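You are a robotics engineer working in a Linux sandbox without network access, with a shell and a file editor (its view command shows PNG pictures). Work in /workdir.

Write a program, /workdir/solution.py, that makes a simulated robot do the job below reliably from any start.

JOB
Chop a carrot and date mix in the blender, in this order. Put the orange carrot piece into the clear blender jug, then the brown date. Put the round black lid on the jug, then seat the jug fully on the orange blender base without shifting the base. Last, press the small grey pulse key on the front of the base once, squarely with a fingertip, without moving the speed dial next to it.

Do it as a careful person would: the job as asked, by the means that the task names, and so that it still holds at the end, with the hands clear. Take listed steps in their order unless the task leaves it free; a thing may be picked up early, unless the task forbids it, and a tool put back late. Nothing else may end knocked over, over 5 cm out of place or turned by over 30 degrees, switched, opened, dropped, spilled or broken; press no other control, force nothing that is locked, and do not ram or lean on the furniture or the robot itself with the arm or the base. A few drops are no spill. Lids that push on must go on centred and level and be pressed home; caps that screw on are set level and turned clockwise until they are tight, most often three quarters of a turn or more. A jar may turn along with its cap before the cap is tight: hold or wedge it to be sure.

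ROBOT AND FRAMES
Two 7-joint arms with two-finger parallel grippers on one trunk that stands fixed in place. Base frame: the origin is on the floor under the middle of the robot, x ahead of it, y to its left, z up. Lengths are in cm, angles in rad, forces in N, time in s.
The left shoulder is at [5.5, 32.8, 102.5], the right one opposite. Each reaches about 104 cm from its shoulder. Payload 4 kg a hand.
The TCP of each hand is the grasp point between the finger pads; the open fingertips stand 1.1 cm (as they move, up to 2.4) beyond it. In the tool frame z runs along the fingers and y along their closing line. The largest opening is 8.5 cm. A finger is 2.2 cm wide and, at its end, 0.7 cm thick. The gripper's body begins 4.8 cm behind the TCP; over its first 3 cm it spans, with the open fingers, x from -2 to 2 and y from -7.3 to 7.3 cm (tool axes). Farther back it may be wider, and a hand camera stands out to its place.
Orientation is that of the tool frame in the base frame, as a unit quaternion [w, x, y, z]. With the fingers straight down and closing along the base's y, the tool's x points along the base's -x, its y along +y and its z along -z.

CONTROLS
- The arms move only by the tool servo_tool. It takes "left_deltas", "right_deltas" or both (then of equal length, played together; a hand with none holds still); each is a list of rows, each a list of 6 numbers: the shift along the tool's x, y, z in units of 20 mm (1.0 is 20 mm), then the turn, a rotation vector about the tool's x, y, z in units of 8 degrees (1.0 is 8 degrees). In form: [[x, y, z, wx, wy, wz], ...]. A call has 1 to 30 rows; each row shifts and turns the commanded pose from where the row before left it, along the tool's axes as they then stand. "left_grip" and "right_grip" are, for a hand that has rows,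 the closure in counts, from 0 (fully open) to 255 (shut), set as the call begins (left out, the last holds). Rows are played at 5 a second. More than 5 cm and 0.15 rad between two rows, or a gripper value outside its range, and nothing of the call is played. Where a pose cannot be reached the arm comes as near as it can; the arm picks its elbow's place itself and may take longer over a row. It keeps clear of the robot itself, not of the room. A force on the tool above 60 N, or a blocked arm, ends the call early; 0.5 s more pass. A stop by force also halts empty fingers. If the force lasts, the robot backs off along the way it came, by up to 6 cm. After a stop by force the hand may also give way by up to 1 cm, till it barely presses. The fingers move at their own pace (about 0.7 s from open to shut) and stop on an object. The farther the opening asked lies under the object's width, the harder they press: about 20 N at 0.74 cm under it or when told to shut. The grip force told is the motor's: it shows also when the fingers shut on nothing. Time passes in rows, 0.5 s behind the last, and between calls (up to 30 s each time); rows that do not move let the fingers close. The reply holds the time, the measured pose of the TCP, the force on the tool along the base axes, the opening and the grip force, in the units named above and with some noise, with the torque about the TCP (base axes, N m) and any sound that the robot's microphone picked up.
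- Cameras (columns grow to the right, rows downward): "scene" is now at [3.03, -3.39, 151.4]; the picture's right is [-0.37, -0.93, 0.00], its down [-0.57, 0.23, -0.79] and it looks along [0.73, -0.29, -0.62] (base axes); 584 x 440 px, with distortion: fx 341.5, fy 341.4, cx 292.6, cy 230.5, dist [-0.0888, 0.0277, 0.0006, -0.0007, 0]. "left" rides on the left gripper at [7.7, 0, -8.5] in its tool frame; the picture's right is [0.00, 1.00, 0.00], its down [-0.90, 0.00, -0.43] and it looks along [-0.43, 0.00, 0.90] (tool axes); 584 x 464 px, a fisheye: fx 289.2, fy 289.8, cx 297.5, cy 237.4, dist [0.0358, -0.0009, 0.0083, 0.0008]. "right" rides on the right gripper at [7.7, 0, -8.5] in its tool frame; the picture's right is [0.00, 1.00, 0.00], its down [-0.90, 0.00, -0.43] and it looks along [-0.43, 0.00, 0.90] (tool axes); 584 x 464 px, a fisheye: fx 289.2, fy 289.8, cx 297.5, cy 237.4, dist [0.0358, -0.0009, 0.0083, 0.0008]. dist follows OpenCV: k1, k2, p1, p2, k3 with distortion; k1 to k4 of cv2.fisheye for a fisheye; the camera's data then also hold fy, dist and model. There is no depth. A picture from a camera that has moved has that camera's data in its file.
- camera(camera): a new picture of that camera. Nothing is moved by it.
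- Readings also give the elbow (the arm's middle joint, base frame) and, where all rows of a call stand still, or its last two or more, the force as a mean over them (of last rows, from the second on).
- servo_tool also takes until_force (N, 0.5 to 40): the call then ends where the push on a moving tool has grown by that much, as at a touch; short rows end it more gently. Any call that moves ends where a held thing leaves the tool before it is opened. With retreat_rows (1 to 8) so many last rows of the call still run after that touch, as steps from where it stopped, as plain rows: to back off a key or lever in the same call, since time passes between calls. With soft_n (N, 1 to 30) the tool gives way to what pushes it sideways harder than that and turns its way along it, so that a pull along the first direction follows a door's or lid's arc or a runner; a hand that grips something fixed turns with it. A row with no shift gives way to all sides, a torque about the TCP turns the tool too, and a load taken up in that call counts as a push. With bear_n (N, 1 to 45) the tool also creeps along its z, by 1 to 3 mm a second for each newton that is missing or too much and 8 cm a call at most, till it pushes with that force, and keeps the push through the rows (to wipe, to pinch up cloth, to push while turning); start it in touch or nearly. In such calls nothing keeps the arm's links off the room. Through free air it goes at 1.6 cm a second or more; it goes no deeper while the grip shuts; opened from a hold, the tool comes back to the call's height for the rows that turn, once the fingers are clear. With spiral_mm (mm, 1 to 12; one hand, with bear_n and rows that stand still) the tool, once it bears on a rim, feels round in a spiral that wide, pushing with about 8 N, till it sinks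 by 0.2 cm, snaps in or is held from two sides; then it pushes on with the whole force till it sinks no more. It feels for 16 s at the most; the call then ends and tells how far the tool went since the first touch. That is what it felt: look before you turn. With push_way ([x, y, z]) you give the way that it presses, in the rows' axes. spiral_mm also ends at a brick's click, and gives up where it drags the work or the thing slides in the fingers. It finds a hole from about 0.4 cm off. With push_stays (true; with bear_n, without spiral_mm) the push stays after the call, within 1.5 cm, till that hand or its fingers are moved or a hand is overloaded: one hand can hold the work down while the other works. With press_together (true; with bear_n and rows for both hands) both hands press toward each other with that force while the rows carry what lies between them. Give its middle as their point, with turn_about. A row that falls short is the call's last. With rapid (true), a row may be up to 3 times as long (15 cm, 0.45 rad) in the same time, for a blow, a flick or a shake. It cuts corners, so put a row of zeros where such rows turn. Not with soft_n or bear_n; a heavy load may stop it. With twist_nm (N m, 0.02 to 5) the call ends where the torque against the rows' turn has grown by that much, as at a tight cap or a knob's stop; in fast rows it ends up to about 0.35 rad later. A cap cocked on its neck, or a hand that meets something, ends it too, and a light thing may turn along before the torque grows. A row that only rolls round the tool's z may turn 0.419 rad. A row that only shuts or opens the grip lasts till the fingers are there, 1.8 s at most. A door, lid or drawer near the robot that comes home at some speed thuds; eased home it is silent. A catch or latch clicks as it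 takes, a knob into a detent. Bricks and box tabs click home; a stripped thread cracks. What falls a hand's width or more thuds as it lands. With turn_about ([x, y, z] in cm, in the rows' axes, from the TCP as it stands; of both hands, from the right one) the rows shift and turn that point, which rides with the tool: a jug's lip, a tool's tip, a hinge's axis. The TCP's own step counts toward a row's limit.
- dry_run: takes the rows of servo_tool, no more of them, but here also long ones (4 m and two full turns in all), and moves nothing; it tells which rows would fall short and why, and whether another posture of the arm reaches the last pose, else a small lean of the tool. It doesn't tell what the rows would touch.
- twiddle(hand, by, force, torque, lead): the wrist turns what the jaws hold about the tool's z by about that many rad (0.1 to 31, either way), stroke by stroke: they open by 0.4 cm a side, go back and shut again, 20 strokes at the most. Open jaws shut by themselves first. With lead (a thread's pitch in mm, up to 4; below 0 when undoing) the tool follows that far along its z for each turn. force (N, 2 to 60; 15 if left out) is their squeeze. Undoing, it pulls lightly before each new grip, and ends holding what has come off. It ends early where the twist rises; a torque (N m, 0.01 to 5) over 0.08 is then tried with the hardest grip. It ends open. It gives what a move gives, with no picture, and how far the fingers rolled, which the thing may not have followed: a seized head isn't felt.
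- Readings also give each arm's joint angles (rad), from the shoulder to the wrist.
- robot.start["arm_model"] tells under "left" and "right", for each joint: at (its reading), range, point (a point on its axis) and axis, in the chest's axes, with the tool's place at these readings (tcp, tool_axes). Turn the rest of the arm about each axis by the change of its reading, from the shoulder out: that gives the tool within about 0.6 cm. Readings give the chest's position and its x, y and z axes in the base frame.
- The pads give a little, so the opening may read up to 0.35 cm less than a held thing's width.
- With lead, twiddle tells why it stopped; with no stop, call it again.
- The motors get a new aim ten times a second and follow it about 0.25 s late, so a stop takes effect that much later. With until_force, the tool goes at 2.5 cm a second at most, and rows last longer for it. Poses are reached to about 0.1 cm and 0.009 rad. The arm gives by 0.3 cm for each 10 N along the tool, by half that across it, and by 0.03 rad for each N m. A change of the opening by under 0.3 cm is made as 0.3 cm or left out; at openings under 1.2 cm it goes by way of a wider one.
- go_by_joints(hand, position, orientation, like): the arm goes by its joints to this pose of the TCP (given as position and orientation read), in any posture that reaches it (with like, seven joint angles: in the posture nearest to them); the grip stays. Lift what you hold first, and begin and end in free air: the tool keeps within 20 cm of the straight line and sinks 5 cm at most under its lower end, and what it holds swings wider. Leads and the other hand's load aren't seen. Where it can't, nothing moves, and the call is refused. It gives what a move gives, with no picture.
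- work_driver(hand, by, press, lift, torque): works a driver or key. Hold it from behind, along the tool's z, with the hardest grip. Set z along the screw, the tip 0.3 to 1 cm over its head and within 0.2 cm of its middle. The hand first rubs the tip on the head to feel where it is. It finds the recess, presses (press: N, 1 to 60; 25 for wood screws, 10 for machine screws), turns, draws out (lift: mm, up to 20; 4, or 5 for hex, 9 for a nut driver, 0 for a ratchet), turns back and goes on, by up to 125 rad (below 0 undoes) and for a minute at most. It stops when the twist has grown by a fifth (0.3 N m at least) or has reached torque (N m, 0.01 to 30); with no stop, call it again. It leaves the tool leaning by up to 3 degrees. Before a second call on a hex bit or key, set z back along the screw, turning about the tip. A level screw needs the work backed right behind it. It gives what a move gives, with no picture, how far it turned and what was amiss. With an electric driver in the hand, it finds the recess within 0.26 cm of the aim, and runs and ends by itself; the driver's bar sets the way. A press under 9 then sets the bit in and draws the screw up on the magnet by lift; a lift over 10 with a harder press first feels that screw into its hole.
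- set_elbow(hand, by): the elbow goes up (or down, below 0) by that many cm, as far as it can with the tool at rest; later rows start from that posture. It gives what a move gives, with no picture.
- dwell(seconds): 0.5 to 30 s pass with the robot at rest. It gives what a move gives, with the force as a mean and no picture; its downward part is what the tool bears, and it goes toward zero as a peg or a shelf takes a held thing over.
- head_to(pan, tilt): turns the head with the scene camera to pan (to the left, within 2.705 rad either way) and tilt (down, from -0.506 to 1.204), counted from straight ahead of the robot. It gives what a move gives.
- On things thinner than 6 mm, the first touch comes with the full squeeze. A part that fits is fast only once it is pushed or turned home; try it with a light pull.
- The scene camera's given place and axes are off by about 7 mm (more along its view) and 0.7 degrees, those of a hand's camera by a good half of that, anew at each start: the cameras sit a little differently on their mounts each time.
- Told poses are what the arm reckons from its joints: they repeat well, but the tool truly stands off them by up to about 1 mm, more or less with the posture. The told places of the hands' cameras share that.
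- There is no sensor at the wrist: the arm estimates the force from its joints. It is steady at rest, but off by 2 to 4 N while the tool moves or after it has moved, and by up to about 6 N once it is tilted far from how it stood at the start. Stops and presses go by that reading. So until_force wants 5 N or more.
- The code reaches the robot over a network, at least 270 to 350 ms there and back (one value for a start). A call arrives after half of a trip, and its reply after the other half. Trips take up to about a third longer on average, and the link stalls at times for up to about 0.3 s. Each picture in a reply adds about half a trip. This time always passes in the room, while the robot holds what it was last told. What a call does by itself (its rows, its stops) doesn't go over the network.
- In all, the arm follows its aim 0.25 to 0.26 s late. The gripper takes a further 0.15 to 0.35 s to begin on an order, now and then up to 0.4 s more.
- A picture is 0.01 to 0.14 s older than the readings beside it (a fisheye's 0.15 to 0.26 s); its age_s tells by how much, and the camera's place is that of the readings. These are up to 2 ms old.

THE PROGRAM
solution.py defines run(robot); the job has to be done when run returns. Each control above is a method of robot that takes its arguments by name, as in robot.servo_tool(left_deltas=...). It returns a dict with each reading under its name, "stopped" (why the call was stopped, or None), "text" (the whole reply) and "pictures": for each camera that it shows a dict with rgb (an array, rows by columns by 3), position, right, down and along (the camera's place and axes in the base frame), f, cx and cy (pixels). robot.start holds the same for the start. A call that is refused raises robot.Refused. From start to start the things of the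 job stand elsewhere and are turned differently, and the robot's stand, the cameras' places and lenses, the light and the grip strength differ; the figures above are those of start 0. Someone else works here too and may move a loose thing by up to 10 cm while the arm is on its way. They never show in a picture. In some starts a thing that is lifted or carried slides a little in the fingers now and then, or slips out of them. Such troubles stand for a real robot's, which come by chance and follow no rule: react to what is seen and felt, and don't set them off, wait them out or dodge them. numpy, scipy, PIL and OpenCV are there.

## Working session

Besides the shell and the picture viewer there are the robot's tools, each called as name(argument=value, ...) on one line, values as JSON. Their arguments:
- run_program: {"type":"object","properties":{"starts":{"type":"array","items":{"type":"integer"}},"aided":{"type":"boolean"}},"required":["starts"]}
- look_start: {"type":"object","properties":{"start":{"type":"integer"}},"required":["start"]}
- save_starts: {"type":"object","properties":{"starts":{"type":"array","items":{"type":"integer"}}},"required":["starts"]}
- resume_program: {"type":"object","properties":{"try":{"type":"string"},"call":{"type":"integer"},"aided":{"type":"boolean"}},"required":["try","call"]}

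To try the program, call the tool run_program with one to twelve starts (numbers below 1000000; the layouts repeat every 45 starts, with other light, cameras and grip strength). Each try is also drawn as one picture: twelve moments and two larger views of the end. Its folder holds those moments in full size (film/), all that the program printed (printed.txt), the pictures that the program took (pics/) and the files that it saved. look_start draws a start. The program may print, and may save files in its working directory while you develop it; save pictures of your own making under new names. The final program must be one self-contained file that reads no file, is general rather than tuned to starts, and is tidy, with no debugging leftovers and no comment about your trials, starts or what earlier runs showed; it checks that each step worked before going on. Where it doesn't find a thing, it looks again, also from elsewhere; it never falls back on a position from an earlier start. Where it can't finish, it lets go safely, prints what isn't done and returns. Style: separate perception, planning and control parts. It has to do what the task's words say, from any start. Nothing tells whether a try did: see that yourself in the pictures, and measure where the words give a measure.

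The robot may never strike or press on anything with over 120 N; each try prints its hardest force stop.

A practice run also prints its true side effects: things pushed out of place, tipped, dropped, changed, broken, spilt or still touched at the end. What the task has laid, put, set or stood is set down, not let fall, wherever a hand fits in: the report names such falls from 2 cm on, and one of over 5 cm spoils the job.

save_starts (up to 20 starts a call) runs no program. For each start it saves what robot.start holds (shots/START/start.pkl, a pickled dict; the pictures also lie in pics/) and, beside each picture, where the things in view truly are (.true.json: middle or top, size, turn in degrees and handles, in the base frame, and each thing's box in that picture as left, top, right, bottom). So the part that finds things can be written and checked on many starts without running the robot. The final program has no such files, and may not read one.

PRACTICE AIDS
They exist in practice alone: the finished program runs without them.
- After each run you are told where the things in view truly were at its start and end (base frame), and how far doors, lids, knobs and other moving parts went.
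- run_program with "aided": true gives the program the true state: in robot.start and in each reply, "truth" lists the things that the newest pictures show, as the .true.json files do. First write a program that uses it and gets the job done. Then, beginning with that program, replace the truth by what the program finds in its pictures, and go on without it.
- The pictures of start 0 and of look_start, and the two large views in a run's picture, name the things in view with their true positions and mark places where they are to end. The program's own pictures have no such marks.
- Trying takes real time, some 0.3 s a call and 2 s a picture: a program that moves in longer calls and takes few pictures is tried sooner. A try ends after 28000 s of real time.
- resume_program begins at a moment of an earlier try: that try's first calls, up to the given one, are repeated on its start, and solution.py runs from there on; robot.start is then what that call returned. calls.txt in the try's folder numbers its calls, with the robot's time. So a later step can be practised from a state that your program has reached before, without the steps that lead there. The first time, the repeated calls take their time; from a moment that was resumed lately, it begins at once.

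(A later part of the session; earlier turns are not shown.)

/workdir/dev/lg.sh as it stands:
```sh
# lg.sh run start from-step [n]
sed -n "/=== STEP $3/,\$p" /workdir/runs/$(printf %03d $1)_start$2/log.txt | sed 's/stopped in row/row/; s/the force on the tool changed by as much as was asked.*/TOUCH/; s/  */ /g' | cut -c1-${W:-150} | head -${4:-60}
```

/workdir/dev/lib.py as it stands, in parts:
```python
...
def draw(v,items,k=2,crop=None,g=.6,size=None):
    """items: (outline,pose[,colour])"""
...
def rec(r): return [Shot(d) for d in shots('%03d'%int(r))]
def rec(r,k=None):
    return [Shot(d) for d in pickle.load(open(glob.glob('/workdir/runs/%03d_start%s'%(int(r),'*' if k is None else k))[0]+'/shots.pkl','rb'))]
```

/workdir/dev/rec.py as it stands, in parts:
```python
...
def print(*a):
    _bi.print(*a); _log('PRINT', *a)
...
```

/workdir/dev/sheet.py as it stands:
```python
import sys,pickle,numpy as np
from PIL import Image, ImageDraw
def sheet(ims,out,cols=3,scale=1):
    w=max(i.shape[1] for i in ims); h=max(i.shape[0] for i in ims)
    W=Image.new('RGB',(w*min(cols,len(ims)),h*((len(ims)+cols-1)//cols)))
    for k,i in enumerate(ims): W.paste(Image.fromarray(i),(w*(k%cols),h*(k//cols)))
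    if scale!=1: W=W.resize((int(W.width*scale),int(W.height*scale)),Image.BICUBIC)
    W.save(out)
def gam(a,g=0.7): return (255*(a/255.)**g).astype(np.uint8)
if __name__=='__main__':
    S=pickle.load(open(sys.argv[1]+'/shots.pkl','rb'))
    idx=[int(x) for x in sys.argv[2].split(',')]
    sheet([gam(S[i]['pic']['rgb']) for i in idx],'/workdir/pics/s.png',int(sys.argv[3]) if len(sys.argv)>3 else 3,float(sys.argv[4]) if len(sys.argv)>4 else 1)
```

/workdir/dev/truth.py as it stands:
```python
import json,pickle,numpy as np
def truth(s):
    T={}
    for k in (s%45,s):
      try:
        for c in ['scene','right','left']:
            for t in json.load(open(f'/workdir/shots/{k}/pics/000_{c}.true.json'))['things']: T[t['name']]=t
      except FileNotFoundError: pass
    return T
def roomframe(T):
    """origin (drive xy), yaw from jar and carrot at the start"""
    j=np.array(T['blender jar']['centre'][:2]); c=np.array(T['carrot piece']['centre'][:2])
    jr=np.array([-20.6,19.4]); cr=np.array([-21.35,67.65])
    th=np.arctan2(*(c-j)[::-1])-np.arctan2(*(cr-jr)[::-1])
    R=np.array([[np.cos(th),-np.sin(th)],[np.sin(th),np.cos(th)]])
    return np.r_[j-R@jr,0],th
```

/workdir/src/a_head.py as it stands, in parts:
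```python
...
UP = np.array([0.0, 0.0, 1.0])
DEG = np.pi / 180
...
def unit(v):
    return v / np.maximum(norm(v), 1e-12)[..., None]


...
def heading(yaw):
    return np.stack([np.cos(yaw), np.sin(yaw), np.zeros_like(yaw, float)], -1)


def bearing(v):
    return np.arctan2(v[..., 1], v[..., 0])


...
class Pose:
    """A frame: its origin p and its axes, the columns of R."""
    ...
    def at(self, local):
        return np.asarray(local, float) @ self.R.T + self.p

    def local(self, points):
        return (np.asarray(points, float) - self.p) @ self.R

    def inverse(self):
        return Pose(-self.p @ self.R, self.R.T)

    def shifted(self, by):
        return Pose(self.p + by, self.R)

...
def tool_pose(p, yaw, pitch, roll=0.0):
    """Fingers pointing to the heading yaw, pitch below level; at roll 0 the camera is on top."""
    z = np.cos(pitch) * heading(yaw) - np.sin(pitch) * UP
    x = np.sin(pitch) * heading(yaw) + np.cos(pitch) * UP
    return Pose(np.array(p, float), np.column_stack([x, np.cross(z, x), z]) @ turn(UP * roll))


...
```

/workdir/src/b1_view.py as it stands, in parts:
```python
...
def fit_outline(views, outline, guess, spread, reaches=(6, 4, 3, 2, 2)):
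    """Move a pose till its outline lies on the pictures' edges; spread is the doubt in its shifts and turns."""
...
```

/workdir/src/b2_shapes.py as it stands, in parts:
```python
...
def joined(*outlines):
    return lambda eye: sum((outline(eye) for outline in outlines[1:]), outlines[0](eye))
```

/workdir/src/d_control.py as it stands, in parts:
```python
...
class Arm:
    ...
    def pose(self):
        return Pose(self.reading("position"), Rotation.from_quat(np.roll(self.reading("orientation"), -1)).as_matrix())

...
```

View /tmp/a.png

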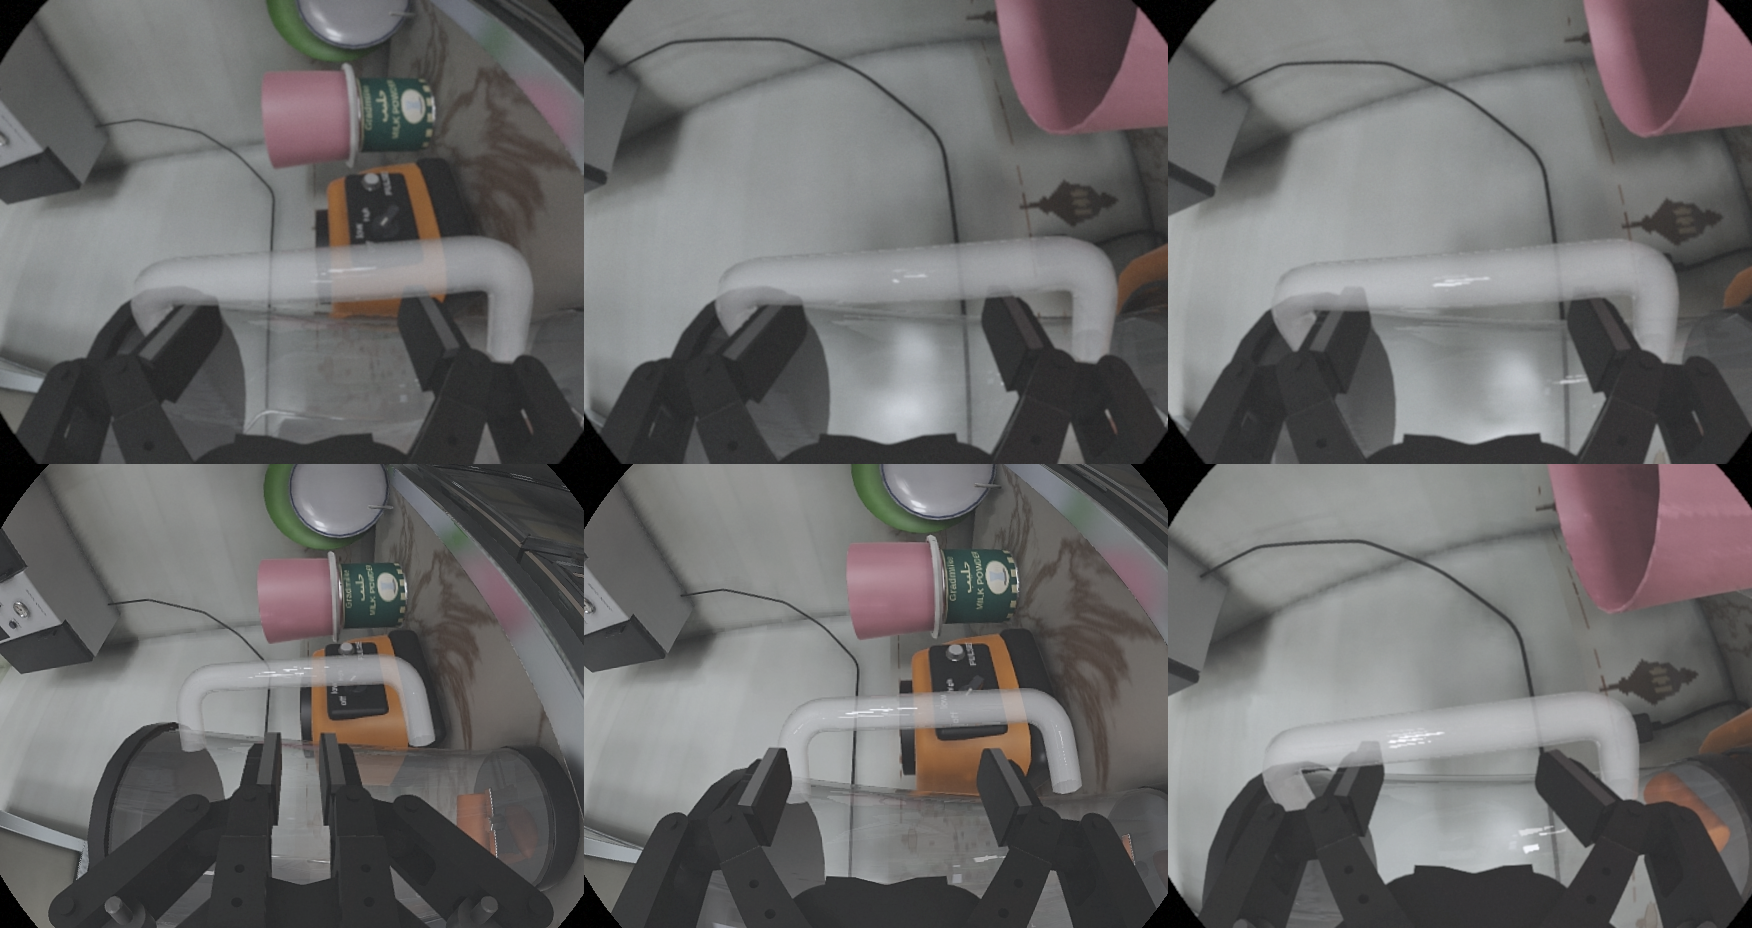

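```bash
cd /workdir/dev && cat >> lib.py <<'EOF'
def true_jug(T):
    if 'blender jar' not in T or 'blender jar mouth' not in T: return None
    y=(T['blender jar']['yaw']+90)*DEG; m=np.array(T['blender jar mouth']['top']); c=np.array(T['blender jar']['centre'])
    z=UP
    for _ in range(4):
        x=unit(heading(y)-z*(heading(y)@z)); z=unit(m-T['blender beater']['centre']) if 'blender beater' in T else unit(m-(c-2.3*x))
    return Pose(m-25*z,np.column_stack([x,np.cross(z,x),z]))
EOF
cat > hang.py <<'EOF'
from lib import *
for a in sys.argv[1:]:
  d,k=a.split(':')
  for i,s in enumerate(rec(d,k)):
    if s.cam=='scene' or not s.loads[s.cam] or s.loads[s.cam][0]!='jug': continue
    J=true_jug(s.T)
    if J is None: continue
    T=s.tools[s.cam]; G=J.inverse()@T; z=G.R[:,2]; sg=np.sign(z[1]); up=UP@J.R
    yv=G.R[:,1]*np.sign(G.R[2,1])
    print(a,i,'tool in jug',G.p*[1,sg,1],'ang %.0f pitch %.0f roll %.0f'%(sg*bearing(z)/DEG,-np.arcsin(z[2])/DEG,90+np.arcsin(yv[0])/DEG),'up in jug',(up[:2]*[1,sg]/DEG).round(),'foot in tool',T.local(J.p),'foot room',s.frame.local(J.p))
EOF
./py hang.py 20:1 20:2 20:26; head -30 e5.py; cat ../runs/011*/printed.txt | head -30; cat ../runs/012*/printed.txt | head -30
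```

```text
20:1 32 tool in jug [ 7.87  0.58 16.83] ang 93 pitch -8 roll 99 up in jug [ 4. -4.] foot in tool [-5.26 17.66 -2.44] foot room [-19.9   19.63   0.52]
20:1 34 tool in jug [ 7.83  0.64 16.77] ang 93 pitch -8 roll 99 up in jug [ 2. -5.] foot in tool [-5.21 17.61 -2.45] foot room [ 1.   -1.66 20.8 ]
20:1 35 tool in jug [ 7.8   0.58 16.83] ang 93 pitch -8 roll 99 up in jug [ 1. -3.] foot in tool [-5.18 17.65 -2.46] foot room [ 0.02 -0.13 18.94]
20:1 36 tool in jug [ 7.81  0.68 16.77] ang 94 pitch -8 roll 99 up in jug [-0. -1.] foot in tool [-5.19 17.6  -2.47] foot room [-0.32  0.49 16.6 ]
20:1 37 tool in jug [ 7.79  0.69 16.83] ang 94 pitch -8 roll 99 up in jug [-0. -1.] foot in tool [-5.19 17.65 -2.45] foot room [-0.32  0.49 19.3 ]
20:1 38 tool in jug [ 7.81  0.54 16.73] ang 93 pitch -8 roll 99 up in jug [-2.  3.] foot in tool [-5.17 17.57 -2.42] foot room [ 2.2  -0.58 19.25]
20:1 39 tool in jug [ 7.76  0.97 15.83] ang 93 pitch -5 roll 98 up in jug [-4.  5.] foot in tool [-5.65 16.61 -2.02] foot room [ 2.39 -0.38 18.05]
20:1 40 tool in jug [ 7.71  1.03 16.06] ang 94 pitch -6 roll 98 up in jug [-3.  4.] foot in tool [-5.48 16.85 -2.17] foot room [ 2.24 -0.36 20.61]
20:1 41 tool in jug [ 7.71  1.09 16.04] ang 94 pitch -6 roll 99 up in jug [-2.  3.] foot in tool [-5.36 16.86 -2.21] foot room [ 1.64 -0.15 19.25]
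20:2 28 tool in jug [ 8.06  0.94 16.09] ang 93 pitch -3 roll 99 up in jug [4. 1.] foot in tool [-5.54 17.08 -1.46] foot room [-19.99  20.22   1.38]
20:2 32 tool in jug [ 8.11  0.84 15.9 ] ang 93 pitch -4 roll 100 up in jug [-0. -0.] foot in tool [-5.33 16.99 -1.43] foot room [ 0.66  0.53 16.6 ]
20:2 35 tool in jug [ 7.68  1.24 15.2 ] ang 92 pitch 2 roll 97 up in jug [-6.  8.] foot in tool [-5.85 16.03 -0.53] foot room [ 3.26 -0.95 18.37]
20:26 22 tool in jug [ 7.79  0.52 16.85] ang 93 pitch -7 roll 99 up in jug [ 5. -3.] foot in tool [-5.12 17.72 -2.2 ] foot room [-20.21  20.3    0.51]
def run(robot):
    b=B(robot); F=b.F=Pose.upright([79.2,-56.4,0],2.9*DEG); h='right'
    b.note(robot.dwell(seconds=0.5))
    TP=lambda p,y,pt,r=0: F@tool_pose(p,y*DEG,pt*DEG,r*DEG)
    def J():
        t=b.T['blender jar']; y=(t['yaw']+90)*DEG; return Pose.upright(np.r_[t['centre'][:2],84.9]-2.3*heading(y),y)
    r=b.move(h,b.pose(h).shifted(UP*6))
    b.goto('left',[Option([TP((-38,62,125),-80,-20)])])
    for roll in (0,90):
        b.goto(h,[Option([TP((-30,40,130),0,0,roll)])])
        for g in (0,170): b.grip(h,g,3); b.pic('left')
    b.goto('left',[Option([TP((-22,66,98),y,pt)]) for y in(-70,-80) for pt in(10,5)])
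    b.pic('scene','','blender jar'); b.pic('left','','blender jar')
    # hook
    g=J()@tool_pose((8.25,0.6,15.8),90*DEG,0,85*DEG)
    print('x of tool',F.R.T@g.R[:,0],'y',F.R.T@g.R[:,1])
    op=b.goto(h,[Option([g.back(4).shifted(UP*12),g.back(4),g,g.shifted(UP*8)])],3,jug=False)
    b.move(h,op.poses[1],grip=200,still=3); b.pic(h); b.move(h,g,.5,still=3); b.pic(h,'','blender jar'); b.grip(h,0,6); b.pic(h,'','blender jar'); b.pic('left')
    for dz in (1,2,3,6):
        b.move(h,g.shifted(UP*dz),.5,still=3); b.pic(h,'','blender jar')
    b.pic('left','','blender jar')
    b.move(h,[g.shifted(UP*6+[0,-5,0]),g.shifted(UP*12+[0,-5,0]),g.shifted(UP*6)],2.5,still=3); b.pic(h,'','blender jar')
    b.move(h,g,.5,still=3); b.pic(h,'','blender jar'); b.grip(h,200); b.move(h,op.poses[1]); b.move(h,op.poses[0]); b.pic(h,'','blender jar')
    print(' '*2500)
move err 0.08 0.003 t 106.2 p [-18.73  20.97 123.34] F [1.5, -2.1, 1.1] T [0.32, 0.33, 0.07] w 7.56 0.1 
goto [-0.57  1.32 -1.2   2.06  1.26 -0.36  0.23] cost 0.24 clr 4.3 z [ 0.17 -0.98 -0.09]
joints dq 1.43 dt 4.7 err 0.013 t 110.9 p [-25.99  55.03  98.01] F [-1.0, -0.8, 1.3] T [0.06, 0.15, 0.18] w 8.51 0.1 
pic 0 scene  {'name': 'blender jar', 'centre': array([-20.55,  19.36,  97.5 ]), 'yaw': 138.0, 'tilt': 0, 'foot_top_z': [84.9, 110.0], 'handles': array([[-26.45,  13.56, 100.7 ]])}
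===== 10 35 100
goto [-1.14  0.05 -0.33  2.28 -1.37  0.79  2.07] cost 1.59 clr 1.3 z [ 0.81  0.14 -0.57]
joints dq 1.14 dt 5.3 err 0.042 t 116.2 p [-38.95  22.01 142.53] F [0.9, -3.7, 0.7] T [0.07, 0.33, 0.44] w 7.56 0.1 
joints dq 0.90 dt 3.6 err 0.162 t 119.8 p [-31.04  12.79 105.19] F [-0.1, -1.7, 1.4] T [0.12, 0.39, 0.19] w 7.52 0.1 
move err 0.07 0.003 t 122.9 p [-26.2   13.58  99.9 ] F [1.8, -1.9, 1.6] T [0.08, 0.57, 0.13] w 4.85 0.0 
still {'right_grip': 215} t 125.6 p [-26.2   13.58  99.9 ] F [2.2, -1.5, 1.8] T [0.09, 0.58, 0.21] w 1.56 3.6 
still {'right_grip': 170} t 127.5 p [-26.2   13.58  99.91] F [2.0, -1.9, 1.6] T [0.08, 0.57, 0.18] w 2.83 0.1 
still {'right_grip': 228} t 129.9 p [-26.2   13.58  99.91] F [1.9, -1.9, 1.8] T [0.17, 0.62, 0.1] w 1.56 12.9 
still {'right_grip': 170} t 131.8 p [-26.2   13.58  99.91] F [2.1, -1.9, 1.6] T [0.09, 0.58, 0.18] w 2.79 0.0 
still {'right_grip': 240} t 134.3 p [-26.2   13.58  99.91] F [2.3, -2.1, 1.7] T [0.02, 0.5, 0.23] w 1.56 19.9 
still {'right_grip': 170} t 136.1 p [-26.2   13.58  99.91] F [2.0, -1.9, 1.6] T [0.09, 0.57, 0.19] w 2.79 0.0 
still {'right_grip': 250} t 138.6 p [-26.2   13.58  99.91] F [2.1, -1.9, 1.7] T [0.11, 0.58, 0.2] w 1.56 19.4 
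still {'right_grip': 170} t 140.5 p [-26.2   13.58  99.91] F [2.1, -1.9, 1.6] T [0.1, 0.59, 0.18] w 2.79 0.1 
still {'right_grip': 254} t 143.0 p [-26.2   13.58  99.91] F [1.8, -1.7, 1.8] T [0.16, 0.67, 0.11] w 1.56 20.0 
still {'right_grip': 170} t 144.8 p [-26.2   13.58  99.91] F [2.1, -1.8, 1.6] T [0.1, 0.6, 0.18] w 2.79 0.1 
still {'right_grip': 250} t 147.3 p [-26.2   13.58  99.91] F [2.0, -1.9, 1.6] T [0.11, 0.6, 0.17] w 1.56 19.9 
move err 0.05 0.006 t 149.2 p [-26.25  13.58 100.84] F [1.8, -1.2, -2.8] T [-0.21, 0.55, 0.0] w 1.56 19.8 
pic 1 left  {'name': 'blender jar', 'centre': array([-20.85,  19.38,  97.9 ]), 'yaw': 139.0, 'tilt': 4, 'foot_top_z': [84.7, 111.1], 'handles': array([[-26.45,  13.46, 101.6 ]])}
move err 0.04 0.006 t 151.9 p [-26.21  13.58 102.79] F [1.6, -1.2, -4.4] T [-0.2, 0.46, 0.07] w 1.56 20.0 
pic 2 left  {'name': 'blender jar', 'centre': array([-21.83,  19.73,  98.8 ]), 'yaw': 143.0, 'tilt': 14, 'foot_top_z': [83.8, 113.8], 'handles': array([[-26.15,  13.54, 103.5 ]])}
pic 3 right 
 t 163.8 p [-26.22  13.58 102.79] F [1.7, -1.2, -4.2] T [-0.2, 0.43, 0.04] w 1.56 20.0 
pic 4 left  {'name': 'blender jar', 'centre': array([-21.83,  19.73,  98.8 ]), 'yaw': 143.0, 'tilt': 14, 'foot_top_z': [83.7, 113.8], 'handles': array([[-26.15,  13.54, 103.5 ]])}
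move err 0.24 0.012 t 167.0 p [-26.32  13.55 100.03] F [-1.0, -2.2, 1.8] T [0.02, 0.16, 0.15] w 1.56 20.0 
pic 5 scene  {'name': 'blender jar', 'centre': array([-21.9 ,  20.33,  97.5 ]), 'yaw': 148.0, 'tilt': 1, 'foot_top_z': [84.9, 110.1], 'handles': array([[-26.65,  13.47, 100.8 ]])}
                                                                                                                                                                                                                                                                                                                                                                                                                                                                                                                                                                                                                                                                                                                                                                                                                                                                                                                                                                                                                                                                                                                                                                                                                                                                                                                                                                                                                                                                                                                                                                                                                                                                                                                                                                                                                                                                                                                                                                                                                                                                                                                                                                                                 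                                                                                                                                                                                                                                                                                                                                                                                                   
move err 0.07 0.003 t 106.0 p [-18.75  20.99 123.32] F [1.2, -2.0, 0.7] T [0.24, 0.25, 0.16] w 7.52 0.1 
goto [-0.85  1.21 -1.77  2.38  0.8  -0.51  0.41] cost 0.83 clr 14.4 z [ 0.16 -0.93  0.34]
REFUSED [-0.85  1.21 -1.77  2.38  0.8  -0.51  0.41] it found no way there; nothing moved
goto [-0.85  1.21 -1.76  2.38  0.8  -0.52  0.4 ] cost 0.83 clr 14.6 z [ 0.16 -0.93  0.34]
REFUSED [-0.85  1.21 -1.76  2.38  0.8  -0.52  0.4 ] it found no way there; nothing moved
goto [-0.85  1.2  -1.75  2.38  0.82 -0.53  0.38] cost 0.83 clr 15.0 z [ 0.16 -0.93  0.34]
REFUSED [-0.85  1.2  -1.75  2.38  0.82 -0.53  0.38] it found no way there; nothing moved
goto [-0.85  1.2  -1.75  2.38  0.82 -0.53  0.38] cost 0.83 clr 15.0 z [ 0.16 -0.93  0.34]
REFUSED [-0.85  1.2  -1.75  2.38  0.82 -0.53  0.38] it found no way there; nothing moved
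goto [-0.84  1.25 -1.79  2.38  0.74 -0.48  0.48] cost 0.83 clr 13.1 z [ 0.16 -0.93  0.34]
REFUSED [-0.84  1.25 -1.79  2.38  0.74 -0.48  0.48] it found no way there; nothing moved
goto [-0.85  1.19 -1.75  2.38  0.83 -0.53  0.37] cost 0.83 clr 15.1 z [ 0.16 -0.93  0.34]
REFUSED [-0.85  1.19 -1.75  2.38  0.83 -0.53  0.37] it found no way there; nothing moved
goto [-0.83  1.26 -1.8   2.38  0.71 -0.47  0.51] cost 0.83 clr 12.7 z [ 0.16 -0.93  0.34]
REFUSED [-0.83  1.26 -1.8   2.38  0.71 -0.47  0.51] it found no way there; nothing moved
goto [-0.86  1.17 -1.73  2.38  0.87 -0.55  0.33] cost 0.83 clr 15.8 z [ 0.16 -0.93  0.34]
REFUSED [-0.86  1.17 -1.73  2.38  0.87 -0.55  0.33] it found no way there; nothing moved
Traceback (most recent call last):
  File "solution.py", line 422, in run
    b.goto('left',[Option([TP((-38,62,125),-80,-20)])])
    ~~~~~~^^^^^^^^^^^^^^^^^^^^^^^^^^^^^^^^^^^^^^^^^^^^^
  File "solution.py", line 411, in goto
    raise RuntimeError('no way')
RuntimeError: no way
```

```bash
cd /workdir/dev; cat > t12.py <<'EOF'
from lib import *
TOP=Pose(np.array([9.0,0,22.0]))
def at_top(o):
    def f(eye):
        e=o(TOP.at(eye)); return replace(e,points=TOP.local(e.points))
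    return f
def either(o):
    def f(eye):
        e=o(eye); return replace(e,lighter=0*e.lighter)
    return f
ims=[]
for a in sys.argv[1:]:
  d,k=a.split(':')
  for i,s in enumerate(rec(d,k)):
    if s.cam=='scene' or not s.loads[s.cam] or s.loads[s.cam][0]!='jug': continue
    J=true_jug(s.T)
    if J is None: continue
    T=s.tools[s.cam]; v=s.view
    G=T@tool_pose((7.95,.8,16.1),93*DEG,-4*DEG,99*DEG).inverse()
    out=[]
    for o in (handle_outline,joined(handle_outline,top_outline),joined(handle_outline,top_outline,either(wall_outline),foot_outline)):
        ms=[fit_outline([v],at_top(o),(G@TOP).shifted(-dz*UP),(.2,.5,.4,.06,.015,.015),(20,12,8,5,3,3)) for dz in (0,.7)]
        m=max(ms,key=lambda m:m.support); P=m.pose@TOP.inverse()
        out.append('%s %.2f'%(J.local(P.p),m.support))
    print(a,i,'prior',J.local(G.p),*out)
    if i in(32,28,22) : ims.append(draw(v,[(joined(handle_outline,top_outline,wall_outline,foot_outline),J)],k=1.3,g=.9))
sheet(ims,'/tmp/a.png',2)
EOF
./py t12.py 20:1 20:2 20:26
```

```text
20:1 32 prior [-0.07  0.85  0.7 ] [ 0.39 -0.06  0.03] 0.88 [ 0.21 -0.29  0.03] 0.68 [ 0.17 -0.25  0.02] 0.61
20:1 34 prior [-0.13  0.86  0.66] [ 0.18 -0.36 -0.07] 0.88 [ 0.15 -0.44 -0.19] 0.69 [ 0.09 -0.33 -0.06] 0.69
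20:1 35 prior [-0.15  0.86  0.71] [ 0.1   0.33 -0.18] 0.91 [ 0.21 -0.34 -0.05] 0.73 [ 0.16 -0.28 -0.06] 0.65
20:1 36 prior [-0.16  0.88  0.66] [ 0.05  0.43 -0.21] 0.83 [ 0.34 -0.34 -0.04] 0.74 [-0.    0.31 -0.14] 0.57
20:1 37 prior [-0.16  0.85  0.71] [ 0.19 -0.09 -0.11] 0.91 [ 0.19 -0.36 -0.01] 0.75 [ 0.16 -0.23 -0.06] 0.67
20:1 38 prior [-0.17  0.83  0.63] [ 0.14 -0.05 -0.16] 0.87 [ 0.22 -0.37 -0.06] 0.74 [ 0.19 -0.23 -0.1 ] 0.67
20:1 39 prior [ 0.18  0.57 -0.46] [ 0.63  0.06 -0.31] 0.92 [ 0.69  0.01 -0.32] 0.86 [ 0.58 -0.01 -0.33] 0.76
20:1 40 prior [ 0.02  0.69 -0.18] [ 0.37 -0.19 -0.24] 0.93 [ 0.3   0.16 -0.47] 0.83 [ 0.21  0.   -0.48] 0.80
20:1 41 prior [-0.1   0.72 -0.14] [ 0.26 -0.17 -0.17] 0.93 [ 0.49 -0.37 -0.25] 0.79 [ 0.01  0.04 -0.39] 0.77
20:2 28 prior [ 0.17 -0.04 -0.03] [ 0.41 -0.25 -0.03] 0.87 [ 0.5  -0.34 -0.1 ] 0.82 [ 0.63 -0.2  -0.09] 0.75
20:2 32 prior [-0.05 -0.07 -0.09] [ 0.1   0.81 -0.14] 0.85 [ 0.37  0.43 -0.09] 0.76 [ 0.1   0.35 -0.05] 0.66
20:2 35 prior [ 0.38 -0.99 -1.07] [ 0.45  0.3  -0.76] 0.86 [ 0.66  0.01 -0.52] 0.61 [ 0.37 -0.48 -0.27] 0.65
20:26 22 prior [-0.18  0.6   0.75] [ 0.13  0.22 -0.06] 0.94 [ 0.57 -0.58  0.02] 0.74 [ 0.23 -0.09 -0.04] 0.74
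```

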